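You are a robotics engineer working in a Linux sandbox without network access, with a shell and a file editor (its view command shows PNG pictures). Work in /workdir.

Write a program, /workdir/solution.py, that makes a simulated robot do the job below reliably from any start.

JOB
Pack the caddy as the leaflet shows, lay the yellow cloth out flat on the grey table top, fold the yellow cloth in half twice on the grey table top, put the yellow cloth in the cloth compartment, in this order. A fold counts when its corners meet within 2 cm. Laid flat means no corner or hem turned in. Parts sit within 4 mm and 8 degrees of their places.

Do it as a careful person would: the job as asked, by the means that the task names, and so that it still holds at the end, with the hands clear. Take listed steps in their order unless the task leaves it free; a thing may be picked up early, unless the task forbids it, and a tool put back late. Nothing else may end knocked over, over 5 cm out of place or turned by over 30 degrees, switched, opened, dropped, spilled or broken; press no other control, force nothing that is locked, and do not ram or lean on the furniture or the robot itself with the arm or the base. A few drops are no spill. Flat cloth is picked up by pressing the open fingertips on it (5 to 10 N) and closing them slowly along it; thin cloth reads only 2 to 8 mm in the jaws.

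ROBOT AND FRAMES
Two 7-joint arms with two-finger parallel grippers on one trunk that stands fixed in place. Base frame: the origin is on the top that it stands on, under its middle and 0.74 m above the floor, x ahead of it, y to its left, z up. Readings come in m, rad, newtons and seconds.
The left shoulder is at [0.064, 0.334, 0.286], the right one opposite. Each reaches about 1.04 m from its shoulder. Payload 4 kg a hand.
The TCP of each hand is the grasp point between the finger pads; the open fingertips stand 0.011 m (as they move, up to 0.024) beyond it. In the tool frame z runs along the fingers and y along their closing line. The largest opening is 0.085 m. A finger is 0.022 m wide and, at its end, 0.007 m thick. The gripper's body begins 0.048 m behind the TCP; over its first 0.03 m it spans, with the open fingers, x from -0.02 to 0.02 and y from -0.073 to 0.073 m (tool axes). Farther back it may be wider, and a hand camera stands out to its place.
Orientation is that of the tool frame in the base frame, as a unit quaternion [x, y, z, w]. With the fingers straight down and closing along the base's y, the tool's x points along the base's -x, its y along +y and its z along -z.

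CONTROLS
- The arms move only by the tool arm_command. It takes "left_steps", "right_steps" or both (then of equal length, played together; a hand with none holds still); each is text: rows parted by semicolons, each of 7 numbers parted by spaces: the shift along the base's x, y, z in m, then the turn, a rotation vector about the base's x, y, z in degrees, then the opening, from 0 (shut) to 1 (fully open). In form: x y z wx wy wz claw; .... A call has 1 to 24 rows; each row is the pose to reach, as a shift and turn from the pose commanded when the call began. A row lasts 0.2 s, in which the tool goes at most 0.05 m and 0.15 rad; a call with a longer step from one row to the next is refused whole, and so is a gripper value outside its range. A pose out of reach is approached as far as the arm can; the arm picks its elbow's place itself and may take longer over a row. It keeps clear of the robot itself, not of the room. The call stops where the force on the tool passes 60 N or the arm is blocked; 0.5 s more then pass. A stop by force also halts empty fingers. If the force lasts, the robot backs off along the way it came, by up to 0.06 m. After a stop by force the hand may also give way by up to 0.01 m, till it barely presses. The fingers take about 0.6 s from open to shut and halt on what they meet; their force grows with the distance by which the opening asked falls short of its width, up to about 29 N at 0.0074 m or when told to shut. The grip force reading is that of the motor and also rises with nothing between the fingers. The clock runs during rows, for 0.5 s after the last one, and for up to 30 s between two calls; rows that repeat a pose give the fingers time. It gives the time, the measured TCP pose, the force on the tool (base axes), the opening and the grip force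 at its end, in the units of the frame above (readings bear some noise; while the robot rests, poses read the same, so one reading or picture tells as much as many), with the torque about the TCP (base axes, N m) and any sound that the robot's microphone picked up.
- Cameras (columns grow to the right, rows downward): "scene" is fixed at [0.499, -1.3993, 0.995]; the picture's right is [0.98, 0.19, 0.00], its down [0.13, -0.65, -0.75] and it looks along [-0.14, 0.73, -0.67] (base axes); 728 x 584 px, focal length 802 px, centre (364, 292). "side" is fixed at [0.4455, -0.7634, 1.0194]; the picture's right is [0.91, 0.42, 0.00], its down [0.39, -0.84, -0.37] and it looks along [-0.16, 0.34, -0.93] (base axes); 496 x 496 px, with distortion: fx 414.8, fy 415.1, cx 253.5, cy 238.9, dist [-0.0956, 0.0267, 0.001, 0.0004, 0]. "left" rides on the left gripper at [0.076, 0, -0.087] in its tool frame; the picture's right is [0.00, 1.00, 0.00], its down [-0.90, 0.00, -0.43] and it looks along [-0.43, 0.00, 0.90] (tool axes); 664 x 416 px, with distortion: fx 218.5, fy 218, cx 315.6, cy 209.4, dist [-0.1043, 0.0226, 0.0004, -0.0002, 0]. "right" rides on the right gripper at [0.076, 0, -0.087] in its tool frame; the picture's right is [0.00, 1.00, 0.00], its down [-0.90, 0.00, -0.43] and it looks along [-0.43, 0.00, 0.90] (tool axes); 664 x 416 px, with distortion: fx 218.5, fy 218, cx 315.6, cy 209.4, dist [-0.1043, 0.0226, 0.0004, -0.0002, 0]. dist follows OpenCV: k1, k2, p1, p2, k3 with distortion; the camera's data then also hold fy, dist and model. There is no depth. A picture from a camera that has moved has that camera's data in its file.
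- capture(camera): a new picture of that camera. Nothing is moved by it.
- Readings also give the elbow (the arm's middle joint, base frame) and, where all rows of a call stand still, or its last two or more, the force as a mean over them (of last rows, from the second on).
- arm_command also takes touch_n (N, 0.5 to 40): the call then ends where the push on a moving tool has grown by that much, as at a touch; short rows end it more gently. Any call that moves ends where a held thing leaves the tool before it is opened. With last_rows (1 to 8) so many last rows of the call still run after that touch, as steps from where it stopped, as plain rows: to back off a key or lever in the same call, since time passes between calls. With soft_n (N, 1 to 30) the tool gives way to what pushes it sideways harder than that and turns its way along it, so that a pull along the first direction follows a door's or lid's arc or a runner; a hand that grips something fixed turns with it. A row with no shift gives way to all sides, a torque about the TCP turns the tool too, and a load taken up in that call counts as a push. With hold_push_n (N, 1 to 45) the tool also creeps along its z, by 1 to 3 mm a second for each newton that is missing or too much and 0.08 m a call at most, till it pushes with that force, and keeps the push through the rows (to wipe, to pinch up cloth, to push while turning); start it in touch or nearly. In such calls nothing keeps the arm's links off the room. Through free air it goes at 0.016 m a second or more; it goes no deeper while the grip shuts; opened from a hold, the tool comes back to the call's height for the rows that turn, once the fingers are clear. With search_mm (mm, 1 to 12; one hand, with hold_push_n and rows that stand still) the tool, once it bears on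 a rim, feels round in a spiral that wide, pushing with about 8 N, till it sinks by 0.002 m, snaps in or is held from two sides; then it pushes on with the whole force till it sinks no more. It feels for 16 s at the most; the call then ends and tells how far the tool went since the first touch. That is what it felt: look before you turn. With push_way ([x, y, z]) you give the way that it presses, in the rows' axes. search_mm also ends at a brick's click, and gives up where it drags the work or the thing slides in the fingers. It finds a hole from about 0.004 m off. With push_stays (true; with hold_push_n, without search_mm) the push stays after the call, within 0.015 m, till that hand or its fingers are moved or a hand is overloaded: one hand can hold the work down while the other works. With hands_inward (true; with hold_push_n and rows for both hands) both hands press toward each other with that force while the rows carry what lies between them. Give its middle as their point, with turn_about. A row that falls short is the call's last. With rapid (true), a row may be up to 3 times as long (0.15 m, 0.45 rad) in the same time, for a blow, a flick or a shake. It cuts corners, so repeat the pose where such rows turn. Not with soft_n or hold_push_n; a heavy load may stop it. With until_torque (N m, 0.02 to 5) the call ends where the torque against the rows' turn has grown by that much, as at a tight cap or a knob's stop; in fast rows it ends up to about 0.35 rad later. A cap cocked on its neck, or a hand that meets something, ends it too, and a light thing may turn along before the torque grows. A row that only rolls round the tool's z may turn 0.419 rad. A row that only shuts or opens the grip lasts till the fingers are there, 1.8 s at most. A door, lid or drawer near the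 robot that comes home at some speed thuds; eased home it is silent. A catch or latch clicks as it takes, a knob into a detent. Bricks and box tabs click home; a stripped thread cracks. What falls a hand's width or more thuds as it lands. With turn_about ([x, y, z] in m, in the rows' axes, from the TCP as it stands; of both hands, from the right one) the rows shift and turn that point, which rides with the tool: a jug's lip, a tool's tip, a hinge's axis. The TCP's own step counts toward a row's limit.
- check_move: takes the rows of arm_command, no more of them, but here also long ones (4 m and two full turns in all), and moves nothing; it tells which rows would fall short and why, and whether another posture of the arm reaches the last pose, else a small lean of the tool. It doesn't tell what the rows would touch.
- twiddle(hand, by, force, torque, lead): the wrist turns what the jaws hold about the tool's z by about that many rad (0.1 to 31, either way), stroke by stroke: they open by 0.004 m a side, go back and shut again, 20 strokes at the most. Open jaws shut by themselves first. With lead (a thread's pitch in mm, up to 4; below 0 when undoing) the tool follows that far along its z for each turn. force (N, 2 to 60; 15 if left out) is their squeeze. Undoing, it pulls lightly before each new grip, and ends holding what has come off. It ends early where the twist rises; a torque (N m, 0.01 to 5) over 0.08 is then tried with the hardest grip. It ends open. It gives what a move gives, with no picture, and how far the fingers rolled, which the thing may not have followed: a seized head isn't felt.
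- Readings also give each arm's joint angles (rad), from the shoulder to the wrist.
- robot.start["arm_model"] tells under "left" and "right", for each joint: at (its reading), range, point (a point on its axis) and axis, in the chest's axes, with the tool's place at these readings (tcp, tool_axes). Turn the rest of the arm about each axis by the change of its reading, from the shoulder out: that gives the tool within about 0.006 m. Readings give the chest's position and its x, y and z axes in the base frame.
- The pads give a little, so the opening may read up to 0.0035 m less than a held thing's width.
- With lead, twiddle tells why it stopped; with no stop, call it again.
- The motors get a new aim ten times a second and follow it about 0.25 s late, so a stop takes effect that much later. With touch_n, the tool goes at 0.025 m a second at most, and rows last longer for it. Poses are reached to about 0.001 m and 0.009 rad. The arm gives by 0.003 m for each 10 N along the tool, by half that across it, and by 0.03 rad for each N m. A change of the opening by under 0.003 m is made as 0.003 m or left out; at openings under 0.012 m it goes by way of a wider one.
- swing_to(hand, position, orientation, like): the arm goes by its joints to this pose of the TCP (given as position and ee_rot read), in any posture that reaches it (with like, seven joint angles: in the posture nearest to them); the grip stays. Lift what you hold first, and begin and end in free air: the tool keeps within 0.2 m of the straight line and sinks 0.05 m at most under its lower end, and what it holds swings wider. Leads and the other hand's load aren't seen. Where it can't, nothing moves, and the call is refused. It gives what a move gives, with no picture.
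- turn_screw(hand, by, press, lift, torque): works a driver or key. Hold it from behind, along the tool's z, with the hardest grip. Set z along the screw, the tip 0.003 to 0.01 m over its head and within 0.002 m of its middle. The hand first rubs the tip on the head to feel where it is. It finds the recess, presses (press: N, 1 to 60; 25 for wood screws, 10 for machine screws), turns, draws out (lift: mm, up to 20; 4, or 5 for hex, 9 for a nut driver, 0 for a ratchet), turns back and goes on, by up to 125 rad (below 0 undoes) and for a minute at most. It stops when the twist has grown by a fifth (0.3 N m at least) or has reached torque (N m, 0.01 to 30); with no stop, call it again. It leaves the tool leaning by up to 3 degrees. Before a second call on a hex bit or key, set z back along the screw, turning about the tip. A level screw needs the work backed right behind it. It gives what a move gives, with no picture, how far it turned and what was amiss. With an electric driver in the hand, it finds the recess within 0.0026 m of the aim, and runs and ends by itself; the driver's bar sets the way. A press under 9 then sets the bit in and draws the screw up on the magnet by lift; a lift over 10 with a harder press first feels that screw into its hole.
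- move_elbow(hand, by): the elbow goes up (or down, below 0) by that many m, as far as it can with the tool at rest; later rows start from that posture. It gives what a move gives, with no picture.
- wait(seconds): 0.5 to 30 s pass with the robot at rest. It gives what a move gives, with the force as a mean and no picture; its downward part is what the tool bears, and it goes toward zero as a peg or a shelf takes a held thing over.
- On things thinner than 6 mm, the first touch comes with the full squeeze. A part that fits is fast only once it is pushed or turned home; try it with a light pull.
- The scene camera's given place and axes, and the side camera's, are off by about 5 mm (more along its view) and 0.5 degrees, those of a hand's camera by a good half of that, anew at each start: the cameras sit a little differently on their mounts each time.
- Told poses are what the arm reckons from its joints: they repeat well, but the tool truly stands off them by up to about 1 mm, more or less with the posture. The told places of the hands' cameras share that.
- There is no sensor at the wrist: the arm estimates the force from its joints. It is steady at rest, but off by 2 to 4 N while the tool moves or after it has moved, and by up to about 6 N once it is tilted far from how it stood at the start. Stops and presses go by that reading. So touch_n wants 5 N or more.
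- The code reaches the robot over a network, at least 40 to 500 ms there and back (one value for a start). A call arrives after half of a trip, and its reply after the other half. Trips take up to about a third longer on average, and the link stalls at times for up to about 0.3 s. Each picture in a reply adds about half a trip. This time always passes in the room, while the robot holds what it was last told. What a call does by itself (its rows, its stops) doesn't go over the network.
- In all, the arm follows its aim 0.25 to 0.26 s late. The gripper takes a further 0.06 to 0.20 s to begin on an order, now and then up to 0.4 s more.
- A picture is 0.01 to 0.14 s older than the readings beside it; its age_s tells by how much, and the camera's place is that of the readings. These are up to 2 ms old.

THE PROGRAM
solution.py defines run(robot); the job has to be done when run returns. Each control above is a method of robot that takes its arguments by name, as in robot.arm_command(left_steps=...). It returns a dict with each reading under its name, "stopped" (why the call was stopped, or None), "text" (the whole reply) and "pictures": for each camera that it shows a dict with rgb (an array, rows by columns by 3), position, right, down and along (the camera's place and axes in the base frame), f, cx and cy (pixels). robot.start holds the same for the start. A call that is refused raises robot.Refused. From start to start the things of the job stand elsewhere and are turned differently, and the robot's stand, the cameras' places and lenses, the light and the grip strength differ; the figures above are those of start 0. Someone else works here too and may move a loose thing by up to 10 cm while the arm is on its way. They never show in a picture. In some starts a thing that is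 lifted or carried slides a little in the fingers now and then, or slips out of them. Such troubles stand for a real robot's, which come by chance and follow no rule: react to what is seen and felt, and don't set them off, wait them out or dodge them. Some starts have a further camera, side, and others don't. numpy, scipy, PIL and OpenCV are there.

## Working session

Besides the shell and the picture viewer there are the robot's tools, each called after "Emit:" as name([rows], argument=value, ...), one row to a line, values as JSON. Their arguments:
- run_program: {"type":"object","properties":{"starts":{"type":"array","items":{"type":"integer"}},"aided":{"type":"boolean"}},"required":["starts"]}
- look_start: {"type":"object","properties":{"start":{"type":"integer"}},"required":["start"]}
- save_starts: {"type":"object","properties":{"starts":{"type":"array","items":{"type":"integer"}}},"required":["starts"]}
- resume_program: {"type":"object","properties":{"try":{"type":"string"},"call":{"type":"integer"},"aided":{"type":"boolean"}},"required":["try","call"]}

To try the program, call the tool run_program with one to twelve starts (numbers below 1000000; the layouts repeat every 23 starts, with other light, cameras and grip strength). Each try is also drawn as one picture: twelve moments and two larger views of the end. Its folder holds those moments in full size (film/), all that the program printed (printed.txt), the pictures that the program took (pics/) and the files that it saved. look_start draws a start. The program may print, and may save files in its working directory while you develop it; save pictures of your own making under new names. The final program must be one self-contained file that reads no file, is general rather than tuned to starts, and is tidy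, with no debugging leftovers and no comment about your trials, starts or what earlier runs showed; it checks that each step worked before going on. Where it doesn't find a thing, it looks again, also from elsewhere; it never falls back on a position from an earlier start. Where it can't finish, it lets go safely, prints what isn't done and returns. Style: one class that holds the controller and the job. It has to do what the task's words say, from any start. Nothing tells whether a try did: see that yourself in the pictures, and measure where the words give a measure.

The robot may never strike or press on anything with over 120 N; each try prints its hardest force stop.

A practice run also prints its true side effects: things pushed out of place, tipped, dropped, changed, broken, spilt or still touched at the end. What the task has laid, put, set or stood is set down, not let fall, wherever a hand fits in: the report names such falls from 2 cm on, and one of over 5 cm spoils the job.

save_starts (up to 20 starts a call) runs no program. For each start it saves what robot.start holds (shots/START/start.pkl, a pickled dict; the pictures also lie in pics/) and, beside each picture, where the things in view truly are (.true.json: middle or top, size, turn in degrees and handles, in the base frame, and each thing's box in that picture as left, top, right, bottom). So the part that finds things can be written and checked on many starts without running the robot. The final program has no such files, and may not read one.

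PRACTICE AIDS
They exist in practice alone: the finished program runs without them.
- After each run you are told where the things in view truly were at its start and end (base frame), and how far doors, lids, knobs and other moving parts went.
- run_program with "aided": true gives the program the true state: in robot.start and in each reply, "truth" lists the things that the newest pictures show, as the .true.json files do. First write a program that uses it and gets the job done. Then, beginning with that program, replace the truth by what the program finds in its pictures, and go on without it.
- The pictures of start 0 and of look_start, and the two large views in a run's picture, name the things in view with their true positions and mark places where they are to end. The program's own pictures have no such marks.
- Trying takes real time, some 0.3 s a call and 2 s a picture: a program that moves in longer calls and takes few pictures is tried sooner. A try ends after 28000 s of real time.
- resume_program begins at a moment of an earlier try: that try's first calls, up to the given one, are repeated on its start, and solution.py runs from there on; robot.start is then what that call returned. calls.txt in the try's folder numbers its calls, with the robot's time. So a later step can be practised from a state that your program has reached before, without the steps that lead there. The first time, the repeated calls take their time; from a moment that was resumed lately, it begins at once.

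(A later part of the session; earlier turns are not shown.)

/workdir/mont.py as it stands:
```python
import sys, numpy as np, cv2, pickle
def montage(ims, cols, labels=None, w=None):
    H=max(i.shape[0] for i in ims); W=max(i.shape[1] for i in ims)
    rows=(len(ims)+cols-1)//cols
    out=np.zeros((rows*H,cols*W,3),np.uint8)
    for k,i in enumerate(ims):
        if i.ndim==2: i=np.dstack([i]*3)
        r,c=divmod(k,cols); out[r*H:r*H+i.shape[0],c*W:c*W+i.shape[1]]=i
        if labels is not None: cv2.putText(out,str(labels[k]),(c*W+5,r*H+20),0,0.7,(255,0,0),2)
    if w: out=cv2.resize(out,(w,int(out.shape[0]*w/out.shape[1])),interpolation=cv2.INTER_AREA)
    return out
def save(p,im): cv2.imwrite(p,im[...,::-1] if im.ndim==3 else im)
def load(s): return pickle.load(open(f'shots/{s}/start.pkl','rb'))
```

View /workdir/v/sc0.png

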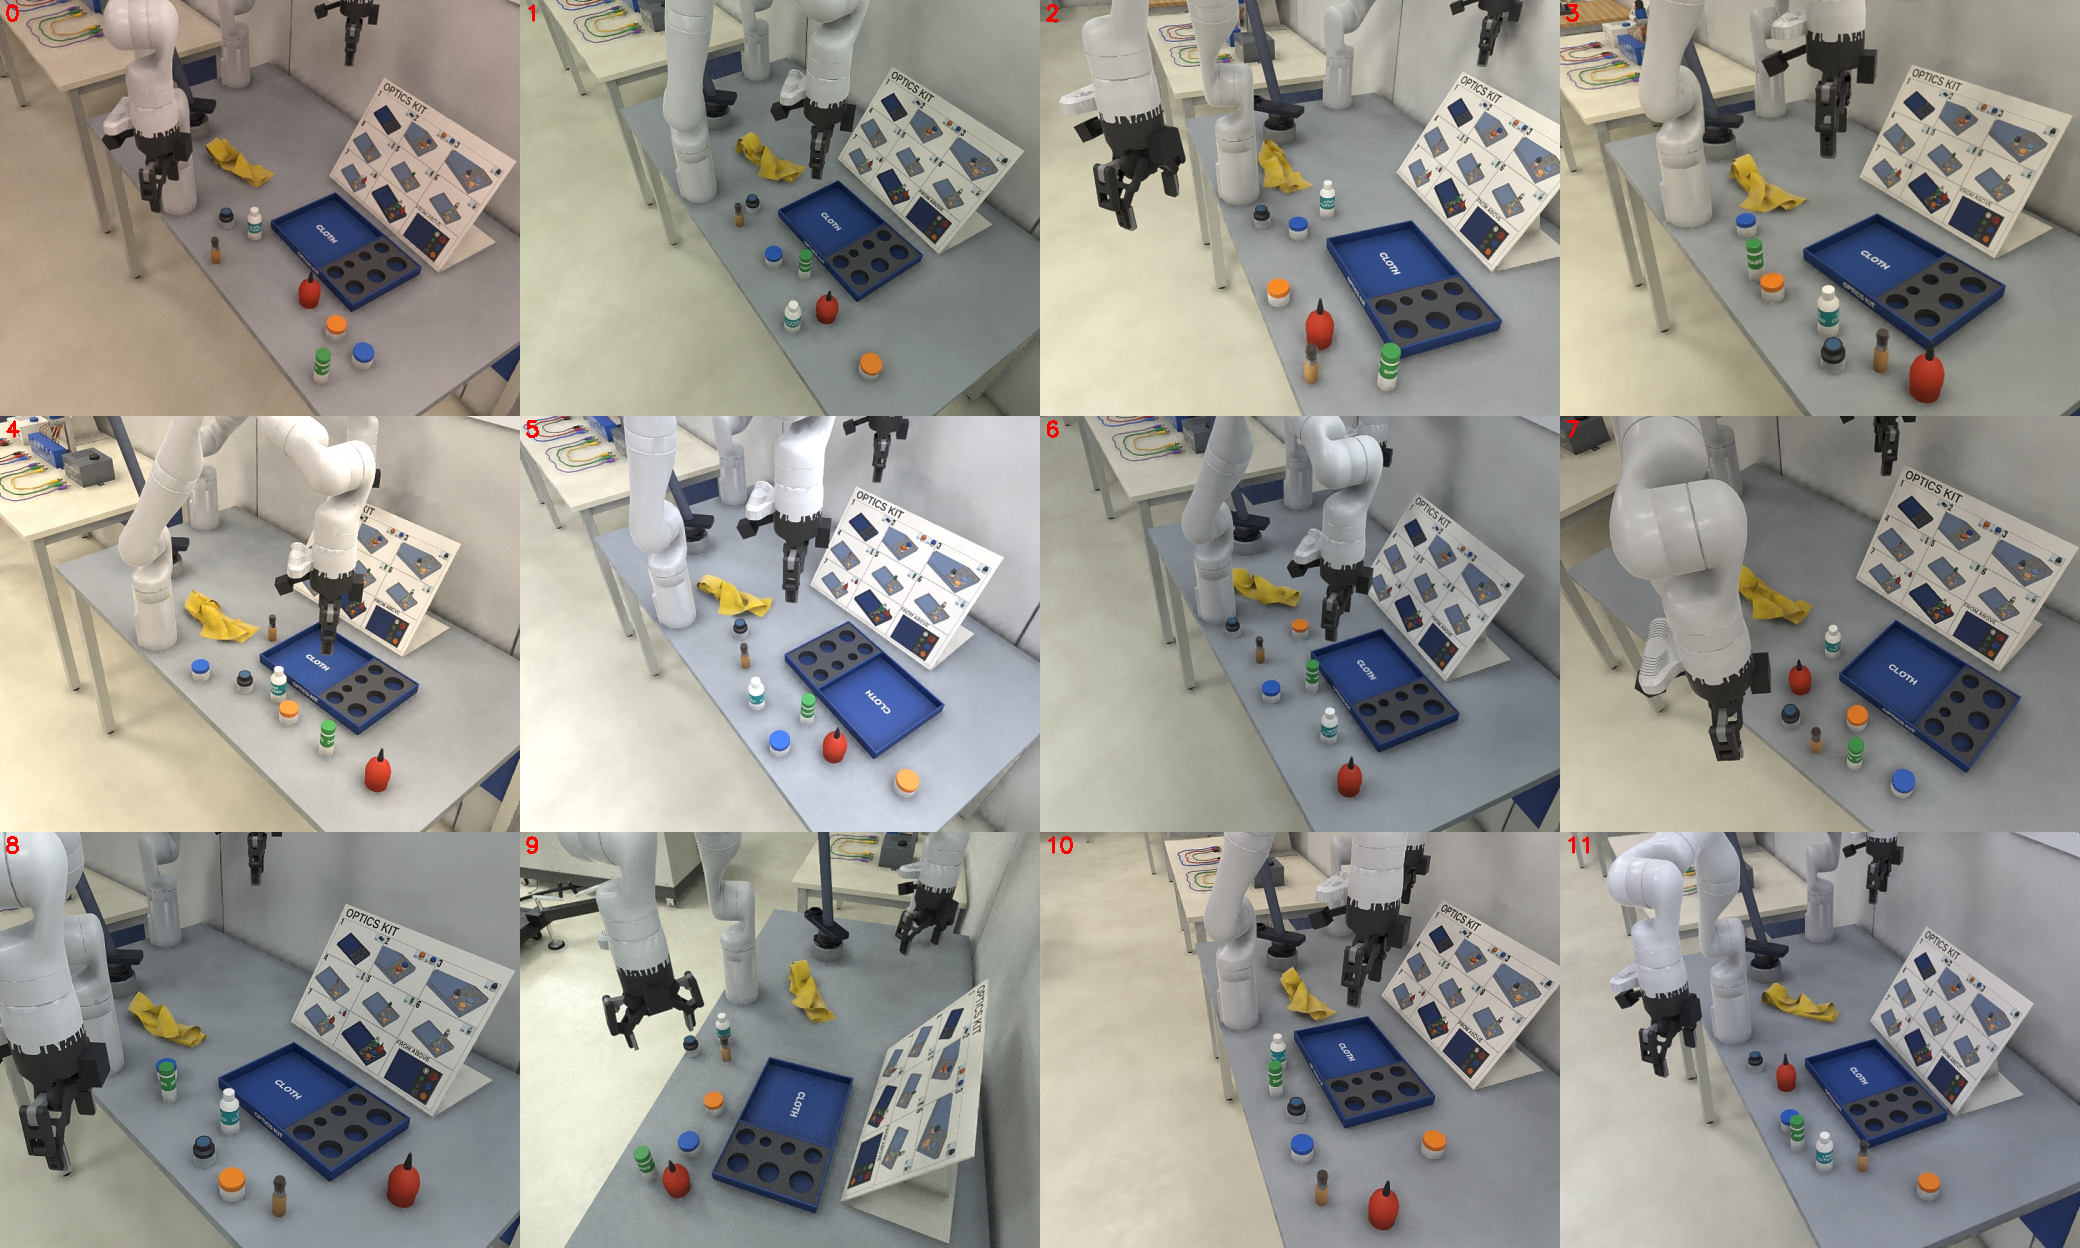

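```bash
cd /workdir; python3 -c "
from mont import *
import json
ims=[]
ss=[3,20,35,15,8,2]
for s in ss:
    d=load(s); p=d['pictures']['scene']
    T={t['name']:t for t in json.load(open(f'shots/{s}/pics/000_scene.true.json'))['things']}
    b=T['leaflet']['box']
    im=p['rgb'][max(b[1],0):b[3],b[0]:b[2]]
    ims.append(cv2.resize(im,None,fx=2.2,fy=2.2,interpolation=cv2.INTER_CUBIC))
save('v/leaf.png',montage(ims,3,ss))
for s in range(23):
    d=load(s); T={}
    for c in d['pictures']:
        for t in json.load(open(f'shots/{s}/pics/000_{c}.true.json'))['things']: T[t['name']]=t
    print(s,T['leaflet']['centre'],T['leaflet']['yaw'],T['leaflet']['size'],T['optics caddy']['size'],T['cloth compartment']['size'],d['left_position'],d['right_position'],d['left_ee_rot'],d['right_ee_rot'], list(d['pictures']))
    print('    ',T['yellow cloth']['own_corners'])
"
```

```text
0 [0.647, -0.229, 0.133] -47.0 [0.42, 0.193, 0.265] [0.316, 0.204, 0.028] [0.184, 0.196] [0.4535, -0.0752, 0.3425] [0.1723, -0.661, 0.3352] [0.0, 1.0, 0.0, 0.0] [0.0, 1.0, 0.0, 0.0] ['scene', 'right', 'left', 'side']
     [[0.085, -0.124, 0.001], [0.147, -0.155, 0.001], [0.286, -0.155, 0.001], [0.166, -0.186, 0.015]]
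1 [0.634, -0.201, 0.133] -47.0 [0.42, 0.193, 0.265] [0.316, 0.204, 0.028] [0.184, 0.196] [0.3754, -0.0269, 0.3493] [0.4001, -0.4751, 0.2985] [-0.001, 1.0, -0.002, 0.0] [0.0, 1.0, 0.0, 0.0] ['scene', 'right', 'left', 'side']
     [[0.109, -0.147, 0.001], [0.204, -0.171, 0.001], [0.333, -0.166, 0.001], [0.2, -0.229, 0.001]]
2 [0.598, -0.152, 0.133] -47.0 [0.42, 0.193, 0.265] [0.316, 0.204, 0.028] [0.184, 0.196] [0.5438, -0.0002, 0.32] [0.209, -0.7813, 0.2854] [0.0, 1.0, 0.0, 0.0] [0.0, 1.0, 0.0, 0.0] ['scene', 'right', 'left', 'side']
     [[0.008, -0.116, 0.001], [0.103, -0.154, 0.011], [0.208, -0.211, 0.001], [0.091, -0.271, 0.001]]
3 [0.624, -0.158, 0.133] -44.0 [0.42, 0.193, 0.265] [0.316, 0.204, 0.028] [0.184, 0.196] [0.373, -0.0496, 0.3439] [0.4226, -0.5657, 0.3205] [0.0, 1.0, 0.0, 0.0] [0.0, 1.0, 0.0, 0.0] ['scene', 'right', 'left', 'side']
     [[0.081, -0.141, 0.001], [0.176, -0.189, 0.001], [0.301, -0.207, 0.001], [0.15, -0.268, 0.001]]
4 [0.59, -0.125, 0.133] -45.0 [0.42, 0.193, 0.265] [0.316, 0.204, 0.028] [0.184, 0.196] [0.5357, -0.0906, 0.2565] [0.4738, -0.6178, 0.2712] [0.0, 1.0, 0.0, 0.0] [0.0, 1.0, -0.001, 0.0] ['scene', 'right', 'left', 'side']
     [[0.105, -0.177, 0.001], [0.201, -0.192, 0.015], [0.313, -0.252, 0.001], [0.159, -0.301, 0.001]]
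5 [0.619, -0.211, 0.133] -41.0 [0.42, 0.193, 0.265] [0.316, 0.204, 0.028] [0.184, 0.196] [0.541, -0.0527, 0.3225] [0.3945, -0.5208, 0.3211] [0.0, 1.0, 0.0, -0.001] [0.0, 1.0, 0.001, 0.0] ['scene', 'right', 'left', 'side']
     [[0.115, -0.227, 0.001], [0.176, -0.221, 0.001], [0.299, -0.22, 0.001], [0.159, -0.3, 0.001]]
6 [0.6, -0.172, 0.133] -47.0 [0.42, 0.193, 0.265] [0.316, 0.204, 0.028] [0.184, 0.196] [0.3749, -0.0337, 0.2705] [0.4575, -0.5976, 0.2917] [0.0, 1.0, 0.0, 0.0] [0.0, 1.0, 0.0, 0.001] ['scene', 'right', 'left', 'side']
     [[0.025, -0.216, 0.001], [0.093, -0.181, 0.001], [0.237, -0.16, 0.001], [0.152, -0.244, 0.001]]
7 [0.622, -0.189, 0.133] -49.0 [0.42, 0.193, 0.265] [0.316, 0.204, 0.028] [0.184, 0.196] [0.4515, -0.0813, 0.3348] [0.1692, -0.6623, 0.3142] [0.0, 1.0, 0.0, -0.002] [0.0, 1.0, 0.001, -0.001] ['scene', 'right', 'left', 'side']
     [[0.097, -0.094, 0.001], [0.172, -0.12, 0.001], [0.295, -0.178, 0.001], [0.146, -0.207, 0.001]]
8 [0.669, -0.234, 0.133] -50.0 [0.42, 0.193, 0.265] [0.316, 0.204, 0.028] [0.184, 0.196] [0.3738, -0.0431, 0.3301] [0.2091, -0.782, 0.2429] [0.0, 1.0, 0.0, 0.0] [0.0, 1.0, -0.001, 0.001] ['scene', 'right', 'left', 'side']
     [[0.084, -0.135, 0.001], [0.142, -0.139, 0.008], [0.267, -0.221, 0.001], [0.146, -0.207, 0.004]]
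9 [0.646, -0.212, 0.133] -51.0 [0.42, 0.193, 0.265] [0.316, 0.204, 0.028] [0.184, 0.196] [0.3752, -0.0181, 0.2434] [0.4194, -0.6251, 0.2829] [0.0, 1.0, 0.0, 0.0] [0.0, 1.0, 0.0, 0.001] ['scene', 'right', 'left', 'side']
     [[0.059, -0.178, 0.001], [0.142, -0.197, 0.001], [0.278, -0.154, 0.001], [0.154, -0.221, 0.001]]
10 [0.571, -0.115, 0.133] -42.0 [0.42, 0.193, 0.265] [0.316, 0.204, 0.028] [0.184, 0.196] [0.3724, -0.0522, 0.2765] [0.4649, -0.54, 0.3184] [0.0, 1.0, 0.0, 0.0] [0.001, 1.0, 0.0, -0.001] ['scene', 'right', 'left', 'side']
     [[0.065, -0.112, 0.001], [0.135, -0.14, 0.001], [0.273, -0.175, 0.001], [0.136, -0.218, 0.001]]
11 [0.601, -0.227, 0.133] -46.0 [0.42, 0.193, 0.265] [0.316, 0.204, 0.028] [0.184, 0.196] [0.3689, -0.0721, 0.3494] [0.2097, -0.7814, 0.2838] [0.0, 1.0, 0.001, -0.001] [0.0, 1.0, 0.0, 0.0] ['scene', 'right', 'left', 'side']
     [[0.073, -0.16, 0.001], [0.14, -0.139, 0.001], [0.288, -0.116, 0.001], [0.18, -0.174, 0.012]]
12 [0.58, -0.13, 0.133] -45.0 [0.42, 0.193, 0.265] [0.316, 0.204, 0.028] [0.184, 0.196] [0.5433, -0.0147, 0.2891] [0.4128, -0.6292, 0.2671] [0.0, 1.0, 0.0, 0.0] [0.0, 1.0, 0.0, 0.0] ['scene', 'right', 'left', 'side']
     [[0.107, -0.186, 0.001], [0.173, -0.155, 0.001], [0.326, -0.14, 0.001], [0.212, -0.205, 0.007]]
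13 [0.653, -0.217, 0.133] -47.0 [0.42, 0.193, 0.265] [0.316, 0.204, 0.028] [0.184, 0.196] [0.3723, -0.0541, 0.3289] [0.4139, -0.5039, 0.3064] [0.0, 1.0, 0.0, 0.0] [0.0, 1.0, 0.0, 0.0] ['scene', 'right', 'left', 'side']
     [[0.083, -0.2, 0.001], [0.145, -0.255, 0.002], [0.269, -0.294, 0.001], [0.124, -0.297, 0.001]]
14 [0.558, -0.142, 0.133] -40.0 [0.42, 0.193, 0.265] [0.316, 0.204, 0.028] [0.184, 0.196] [0.3751, -0.0275, 0.2428] [0.4721, -0.5118, 0.2415] [0.0, 1.0, 0.001, 0.0] [-0.001, 1.0, 0.0, 0.0] ['scene', 'right', 'left', 'side']
     [[0.122, -0.129, 0.001], [0.193, -0.181, 0.001], [0.316, -0.208, 0.001], [0.193, -0.228, 0.001]]
15 [0.59, -0.16, 0.133] -52.0 [0.42, 0.193, 0.265] [0.316, 0.204, 0.028] [0.184, 0.196] [0.5434, -0.0063, 0.2992] [0.2095, -0.7817, 0.2508] [-0.001, 1.0, -0.001, -0.001] [0.0, 1.0, 0.0, 0.0] ['scene', 'right', 'left', 'side']
     [[0.112, -0.167, 0.001], [0.188, -0.192, 0.001], [0.319, -0.215, 0.001], [0.167, -0.176, 0.052]]
16 [0.638, -0.209, 0.133] -44.0 [0.42, 0.193, 0.265] [0.316, 0.204, 0.028] [0.184, 0.196] [0.3732, -0.0474, 0.2463] [0.4227, -0.6225, 0.2784] [0.0, 1.0, 0.0, 0.0] [-0.001, 1.0, 0.0, -0.001] ['scene', 'right', 'left', 'side']
     [[0.044, -0.106, 0.001], [0.129, -0.143, 0.001], [0.257, -0.172, 0.001], [0.095, -0.225, 0.001]]
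17 [0.585, -0.176, 0.133] -55.0 [0.42, 0.193, 0.265] [0.316, 0.204, 0.028] [0.184, 0.196] [0.5424, -0.0335, 0.2979] [0.4724, -0.5184, 0.248] [0.0, 1.0, 0.0, 0.0] [0.0, 1.0, 0.0, 0.0] ['scene', 'right', 'left', 'side']
     [[0.035, -0.149, 0.001], [0.096, -0.113, 0.001], [0.261, -0.09, 0.001], [0.154, -0.15, 0.018]]
18 [0.593, -0.142, 0.133] -49.0 [0.42, 0.193, 0.265] [0.316, 0.204, 0.028] [0.184, 0.196] [0.542, -0.0344, 0.2866] [0.2096, -0.7815, 0.3044] [0.0, 1.0, 0.0, 0.0] [0.0, 1.0, 0.0, 0.0] ['scene', 'right', 'left', 'side']
     [[0.1, -0.208, 0.001], [0.162, -0.25, 0.001], [0.322, -0.246, 0.001], [0.185, -0.284, 0.001]]
19 [0.623, -0.173, 0.133] -40.0 [0.42, 0.193, 0.265] [0.316, 0.204, 0.028] [0.184, 0.196] [0.3742, -0.0378, 0.2635] [0.4478, -0.5829, 0.3285] [0.0, 1.0, 0.0, 0.0] [0.0, 1.0, 0.0, 0.001] ['scene', 'right', 'left', 'side']
     [[0.027, -0.143, 0.001], [0.1, -0.183, 0.001], [0.237, -0.195, 0.001], [0.096, -0.242, 0.001]]
20 [0.659, -0.206, 0.133] -45.0 [0.42, 0.193, 0.265] [0.316, 0.204, 0.028] [0.184, 0.196] [0.3732, -0.0477, 0.2487] [0.4404, -0.6101, 0.297] [0.0, 1.0, 0.0, 0.0] [0.001, 1.0, 0.0, -0.001] ['scene', 'right', 'left', 'side']
     [[0.052, -0.116, 0.001], [0.128, -0.157, 0.001], [0.271, -0.132, 0.001], [0.133, -0.204, 0.001]]
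21 [0.667, -0.247, 0.133] -43.0 [0.42, 0.193, 0.265] [0.316, 0.204, 0.028] [0.184, 0.196] [0.542, -0.0396, 0.3032] [0.2091, -0.7817, 0.2824] [0.0, 1.0, 0.0, 0.0] [0.0, 1.0, 0.0, -0.001] ['scene', 'right', 'left', 'side']
     [[0.031, -0.179, 0.001], [0.105, -0.221, 0.001], [0.258, -0.199, 0.001], [0.097, -0.261, 0.003]]
22 [0.565, -0.102, 0.133] -45.0 [0.42, 0.193, 0.265] [0.316, 0.204, 0.028] [0.184, 0.196] [0.3735, -0.0446, 0.3317] [0.4258, -0.5375, 0.2957] [0.0, 1.0, 0.0, 0.0] [0.001, 1.0, 0.0, -0.001] ['scene', 'right', 'left', 'side']
     [[0.093, -0.184, 0.001], [0.147, -0.245, 0.001], [0.288, -0.268, 0.001], [0.171, -0.265, 0.01]]
```

View /workdir/v/leaf.png

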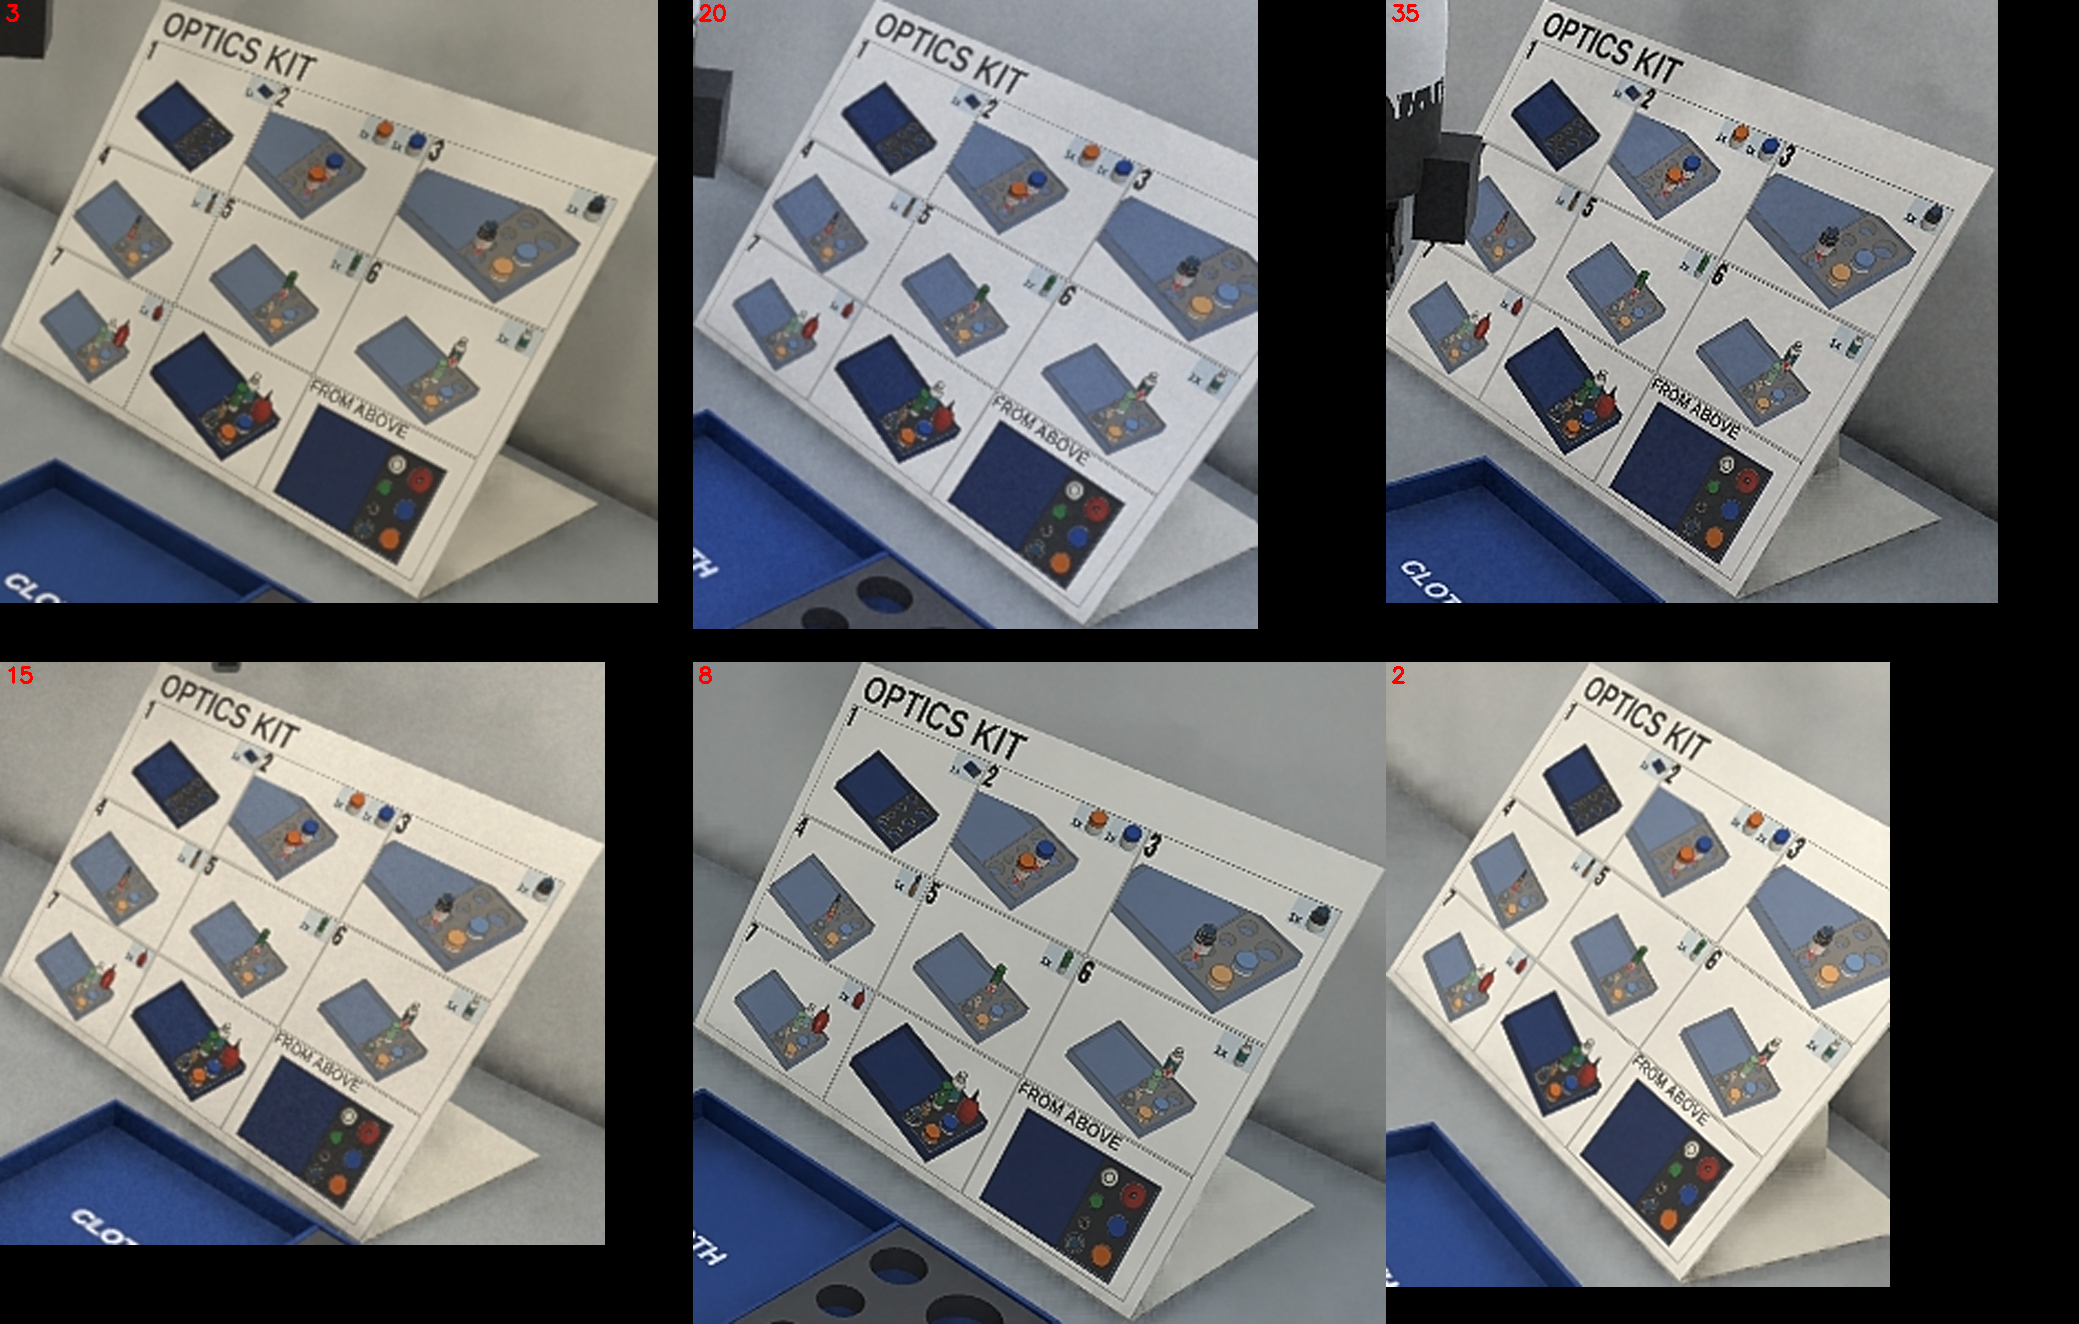

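```bash
cd /workdir; cat >> mont.py <<'E'
import json
def truth(s):
    T={}
    for c in ('scene','left','right','side'):
        try:
            for t in json.load(open(f'shots/{s}/pics/000_{c}.true.json'))['things']: T[t['name']]=t
        except FileNotFoundError: pass
    return T
def project(p,P):
    P=np.asarray(P,float); d=P-np.asarray(p['position'])
    z=d@np.asarray(p['along']); x=d@np.asarray(p['right'])/z; y=d@np.asarray(p['down'])/z
    if 'dist' in p:
        k1,k2,p1,p2,k3=p['dist']; r2=x*x+y*y; k=1+k1*r2+k2*r2*r2+k3*r2**3
        x,y=x*k+2*p1*x*y+p2*(r2+2*x*x), y*k+p1*(r2+2*y*y)+2*p2*x*y
    u=p['f']*x+p['cx']; v=p.get('fy',p['f'])*y+p['cy']
    u=np.where(z>0,u,-1e4)
    return np.stack([u,v],-1)
def rect(p,o,ex,ey,W,H,res):
    i,j=np.meshgrid(np.arange(W),np.arange(H))
    P=np.asarray(o)+i[...,None]*res*np.asarray(ex)+j[...,None]*res*np.asarray(ey)
    m=project(p,P).astype(np.float32)
    return cv2.remap(p['rgb'],m[...,0],m[...,1],cv2.INTER_CUBIC)
E
python3 -c "
from mont import *
ims=[]
ss=list(range(23))
for s in ss:
    best=None
    for s2 in (s,s+23):
        if s2>39: continue
        d=load(s2); p=d['pictures']['scene']; T=truth(s2)
        L=T['leaflet']; a=np.radians(L['yaw']); ex=np.array([np.cos(a),np.sin(a),0]); ey=np.array([-np.sin(a),np.cos(a),0])
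        c=np.array(L['centre']); c[2]=0
        b=c-ey*0.0965; up=ey*0.13+np.array([0,0,0.265]); up/=np.linalg.norm(up)
        o=b+ex*0.05+up*0.12
        im=rect(p,o,ex,-up,340,260,0.0005)
        sc=p['f']/np.linalg.norm(p['position']-c)
        if s2 in(9,4): sc=0
        if best is None or sc>best[0]: best=(sc,im)
    ims.append(best[1])
save('v/leaf.png',montage(ims,6,ss))
r=2**-.5
ims=[]
for s in (0,5,13,17):
    p=load(s)['pictures']['side']
    ims.append(rect(p,np.array([r,-r,0])*-0.35+np.array([r,r,0])*0.55,[r,-r,0],[-r,-r,0],1000,600,0.0015))
save('v/top.png',montage(ims,2))
"
```

```text
(no output)
```

View /workdir/v/leaf.png

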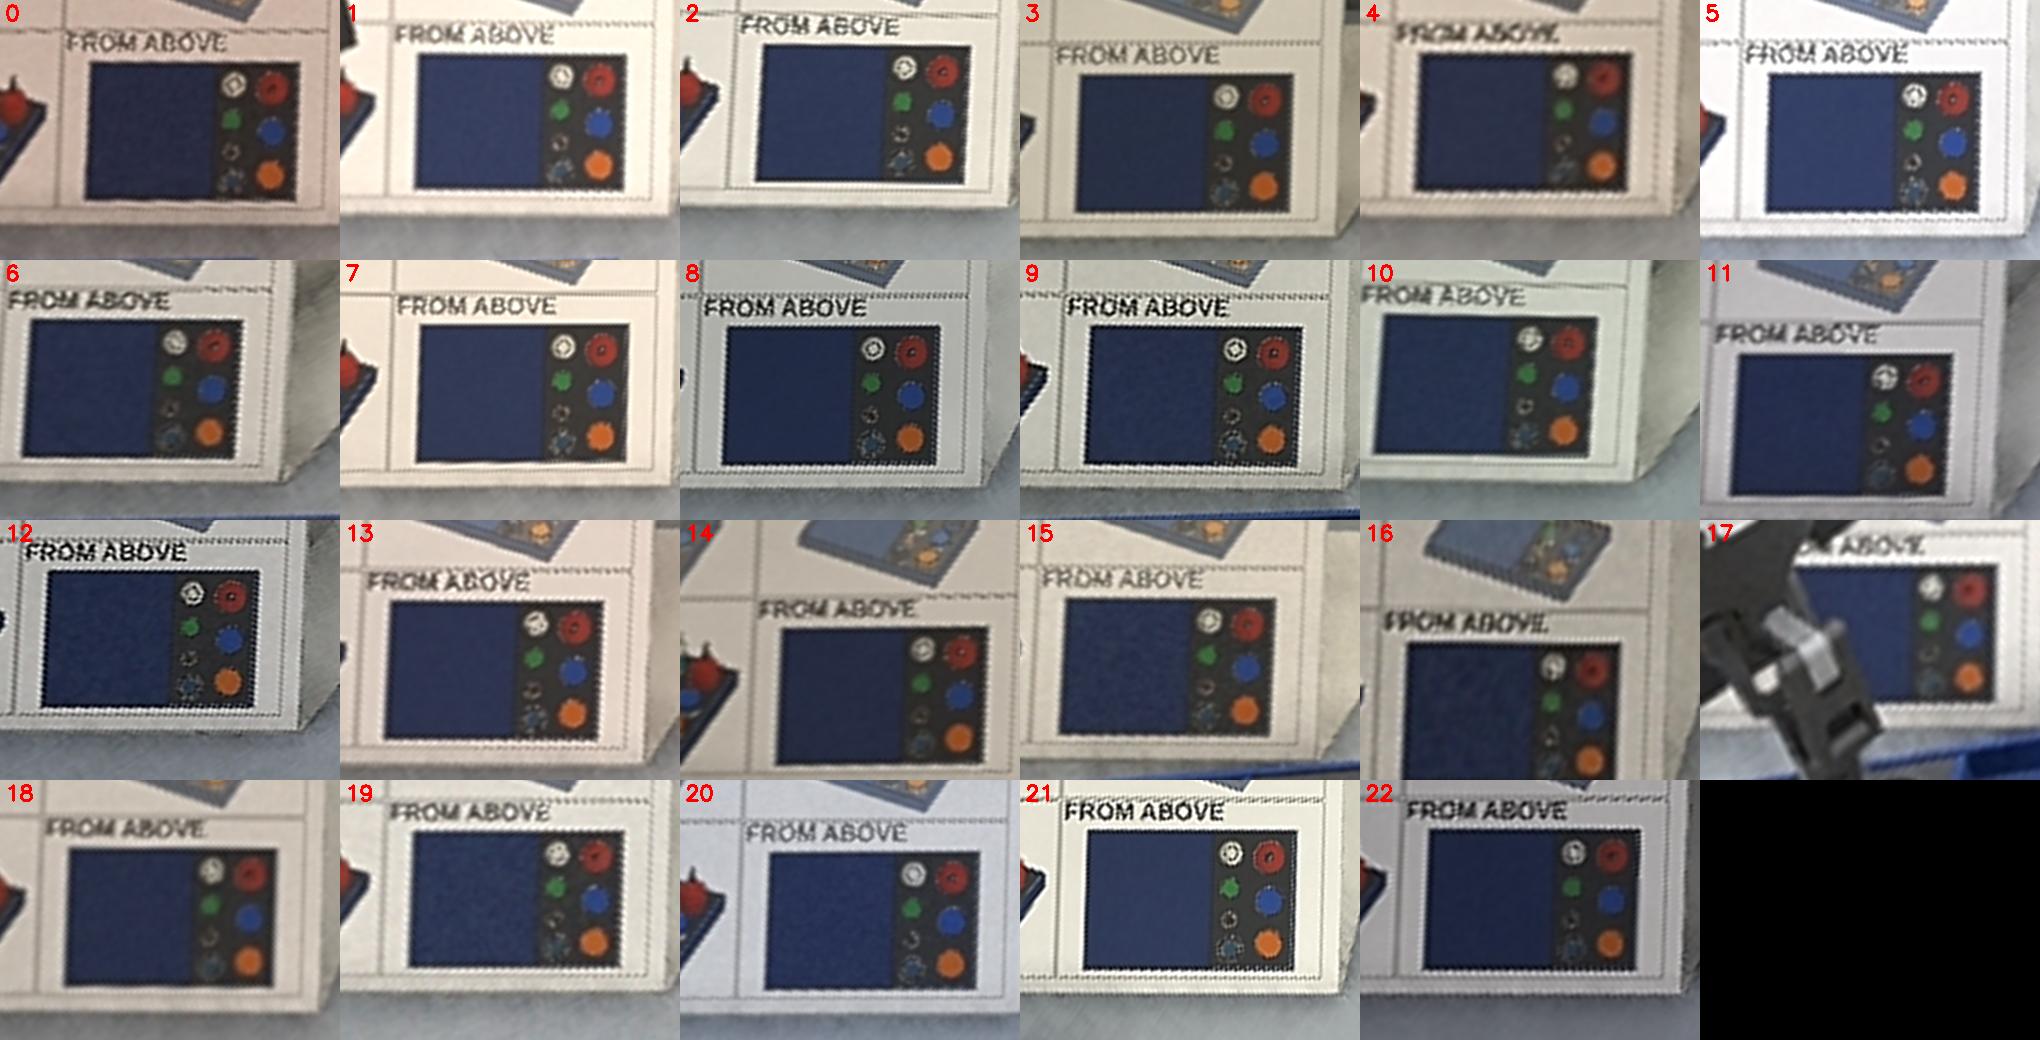

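View /workdir/v/top.png

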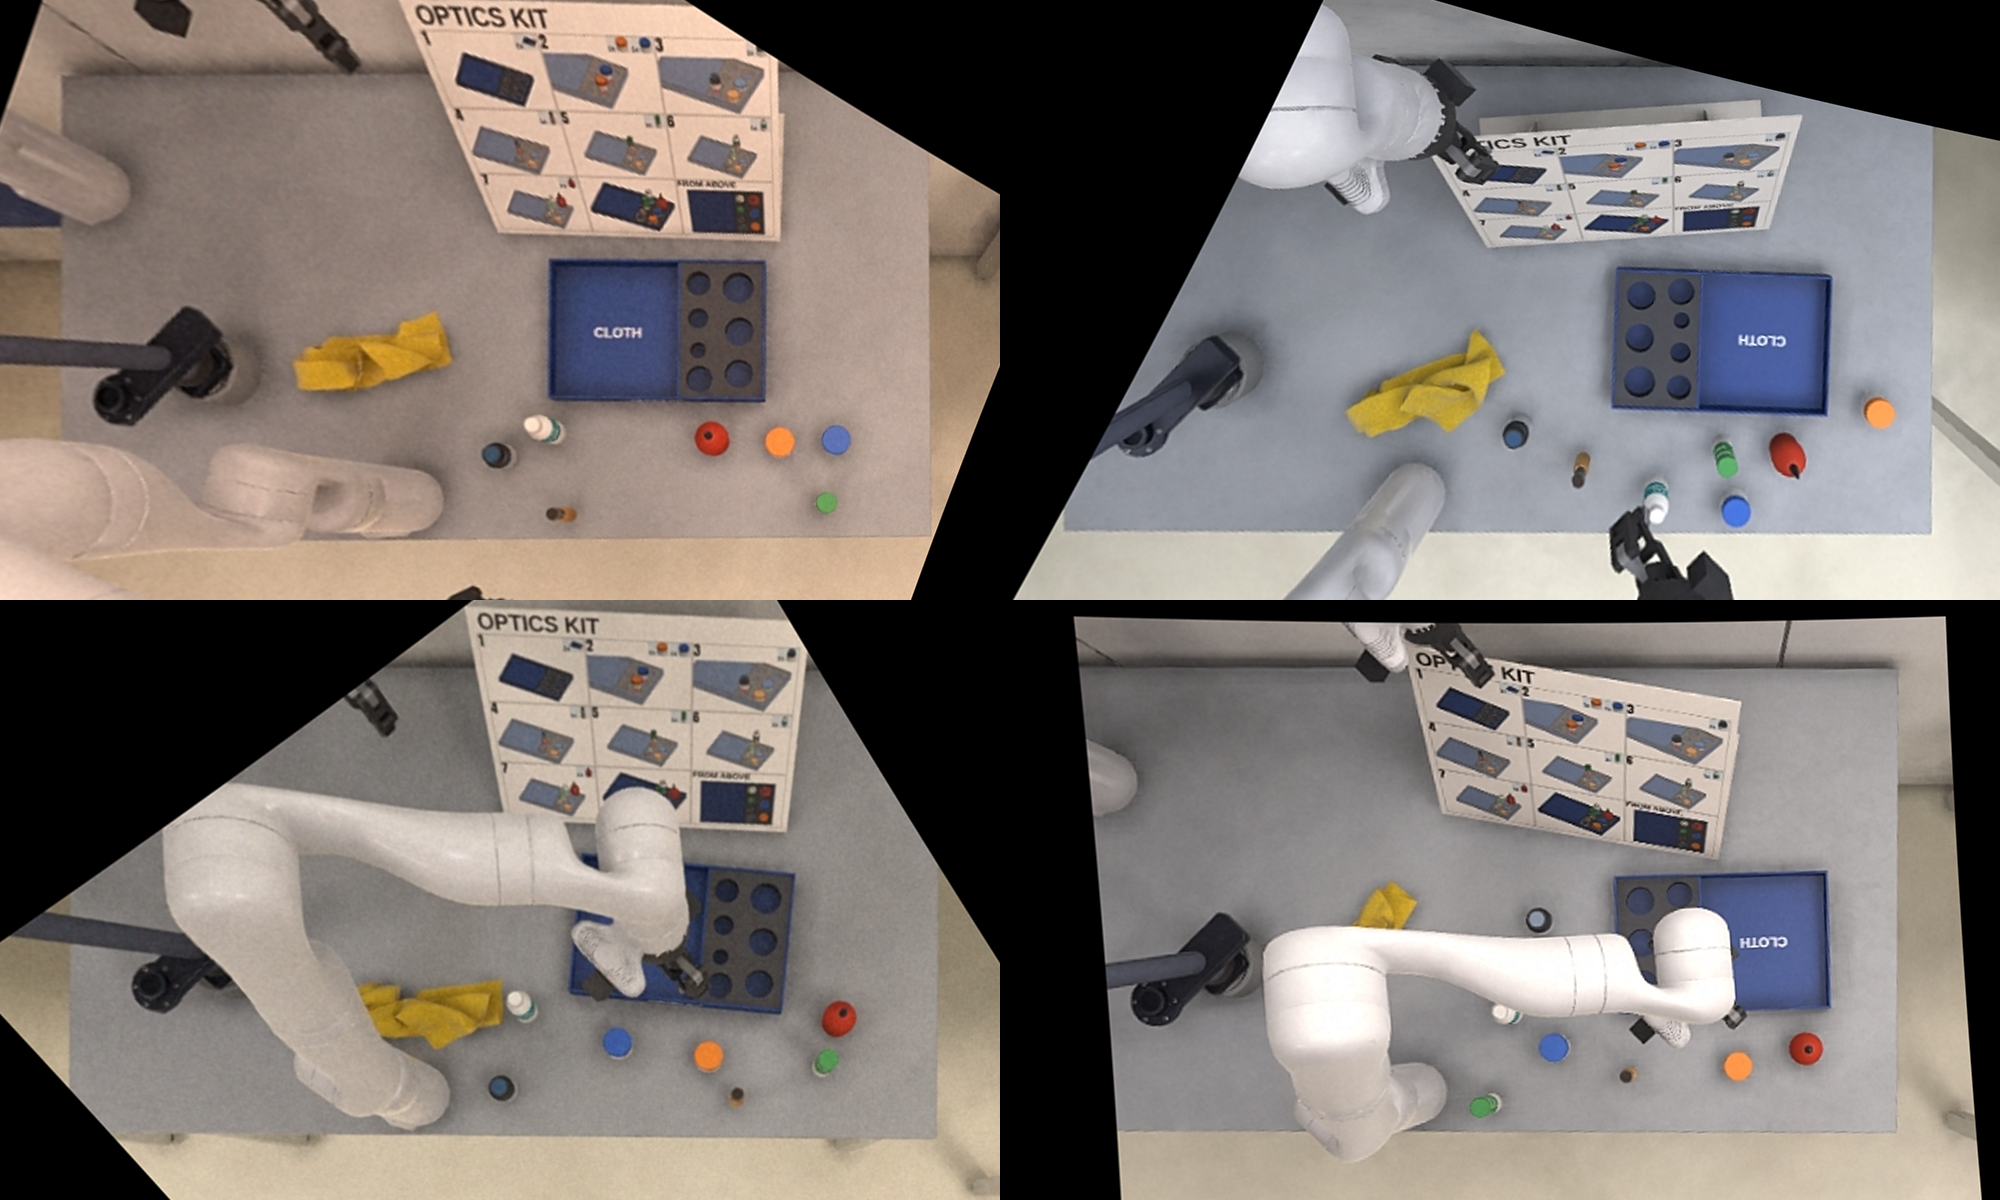

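```bash
cd /workdir; cat > dev.py <<'E'
import numpy as np, time, pickle, json
from scipy.spatial.transform import Rotation as Rot
def down(yaw_deg):
    """tool pointing down, turned by yaw about base z from the start posture"""
    return Rot.from_euler('z',yaw_deg,degrees=True)*Rot.from_quat([0,1,0,0])
class Dev:
    def __init__(s,robot):
        s.r=robot; s.last=robot.start
        s.p={h:np.array(robot.start[h+'_position']) for h in('left','right')}
        s.R={h:Rot.from_quat(robot.start[h+'_ee_rot']) for h in('left','right')}
        s.g={h:min(1,robot.start[h+'_width']/0.085) for h in('left','right')}
        s.n=0; s.shots=[]
    def sync(s,h):
        s.p[h]=np.array(s.last[h+'_position']); s.R[h]=Rot.from_quat(s.last[h+'_ee_rot'])
    def path(s,h,p=None,R=None,g=None,step=0.04,n=None):
        p0,R0,g0=s.p[h],s.R[h],s.g[h]
        p=p0 if p is None else np.array(p,float); R=R0 if R is None else R; g=g0 if g is None else g
        rv=(R*R0.inv()).as_rotvec()
        n=n or int(max(1,np.ceil(np.linalg.norm(p-p0)/step),np.ceil(np.linalg.norm(rv)/0.14)))
        return [(p0+(p-p0)*t,Rot.from_rotvec(rv*t)*R0,g0+(g-g0)*t) for t in np.arange(1,n+1)/n]
    def play(s,paths,**kw):
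        n=max(len(v) for v in paths.values())
        paths={h:v+[v[-1]]*(n-len(v)) for h,v in paths.items()}
        for a in range(0,n,24):
            args={}
            for h,v in paths.items():
                rows=[]
                for p,R,g in v[a:a+24]:
                    rows.append(' '.join('%.5f'%x for x in [*(p-s.p[h]),*(R*s.R[h].inv()).as_rotvec(degrees=True),min(1,max(0,g))]))
                args[h+'_steps']='; '.join(rows)
            t=time.time()
            s.last=r=s.r.arm_command(**args,**kw); s.n+=1
            for h,v in paths.items():
                s.p[h],s.R[h],s.g[h]=v[a:a+24][-1]
                e=np.array(r[h+'_position'])-s.p[h]
                print(f"[{s.n}] t={r['time']:.1f} rt={time.time()-t:.1f} {h} p={r[h+'_position']} err={np.round(e*1000,1)} aerr={np.degrees((Rot.from_quat(r[h+'_ee_rot'])*s.R[h].inv()).magnitude()):.1f} F={r[h+'_wrist_force']} w={r[h+'_width']} gf={r[h+'_grip_force']} q={r[h+'_joint angles']} stop={r['stopped']} pics={list(r.get('pictures',{}))}")
                if r['stopped'] or 'hold_push_n' in kw or np.linalg.norm(e)>0.01: s.sync(h)
            if r['stopped']: break
        return r
    def move(s,h,p=None,R=None,g=None,step=0.04,n=None,**kw):
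        return s.play({h:s.path(h,p,R,g,step,n)},**kw)
    def cap(s,c,tag=''):
        t=time.time(); r=s.r.capture(camera=c); s.n+=1
        p=r['pictures'][c]
        s.shots.append(dict(cam=c,tag=tag,pic=p,truth=r.get('truth'),read={k:v for k,v in r.items() if k not in('pictures','truth')}))
        print(f'[{s.n}] cap {len(s.shots)-1} {c} {tag} rt={time.time()-t:.1f}')
        s.cl=r
        return p
    def dump(s): pickle.dump(s.shots,open('shots.pkl','wb'))
def things(r):
    t=r['truth']
    if isinstance(t,dict): t=t.get('things',t)
    return {a['name']:a for a in t}
E
cat > solution.py <<'E'
import sys, os
sys.path.insert(0,'/workdir')
from dev import *
def run(robot):
    print(os.getcwd(), [a for a in dir(robot) if not a.startswith('_')])
    print(robot.start['truth'])
    d=Dev(robot); T=things(robot.start)
    c=np.array(T['optics caddy']['centre'])
    r=d.move('right',[0.35,-0.55,0.3],down(0)); print(r['text']); print({k:v for k,v in r.items() if k not in('pictures','text','truth')})
    d.cap('right'); print(d.cl['text'])
    for yaw in (45,-45,-135):
        R=down(yaw)
        for z in (0.25,0.14):
            d.move('right',[0.53,-0.49,z],R); d.cap('right',f'{yaw} {z}')
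    d.cap('scene'); d.cap('side')
    d.move('right',[0.45,-0.45,0.3],down(0))
    d.move('left',[0.3,0.05,0.3],down(0)); d.cap('left')
    d.move('left',[0.25,-0.1,0.25],down(-45)); d.cap('left'); d.cap('scene')
    d.dump()
E
```

```text
(no output)
```

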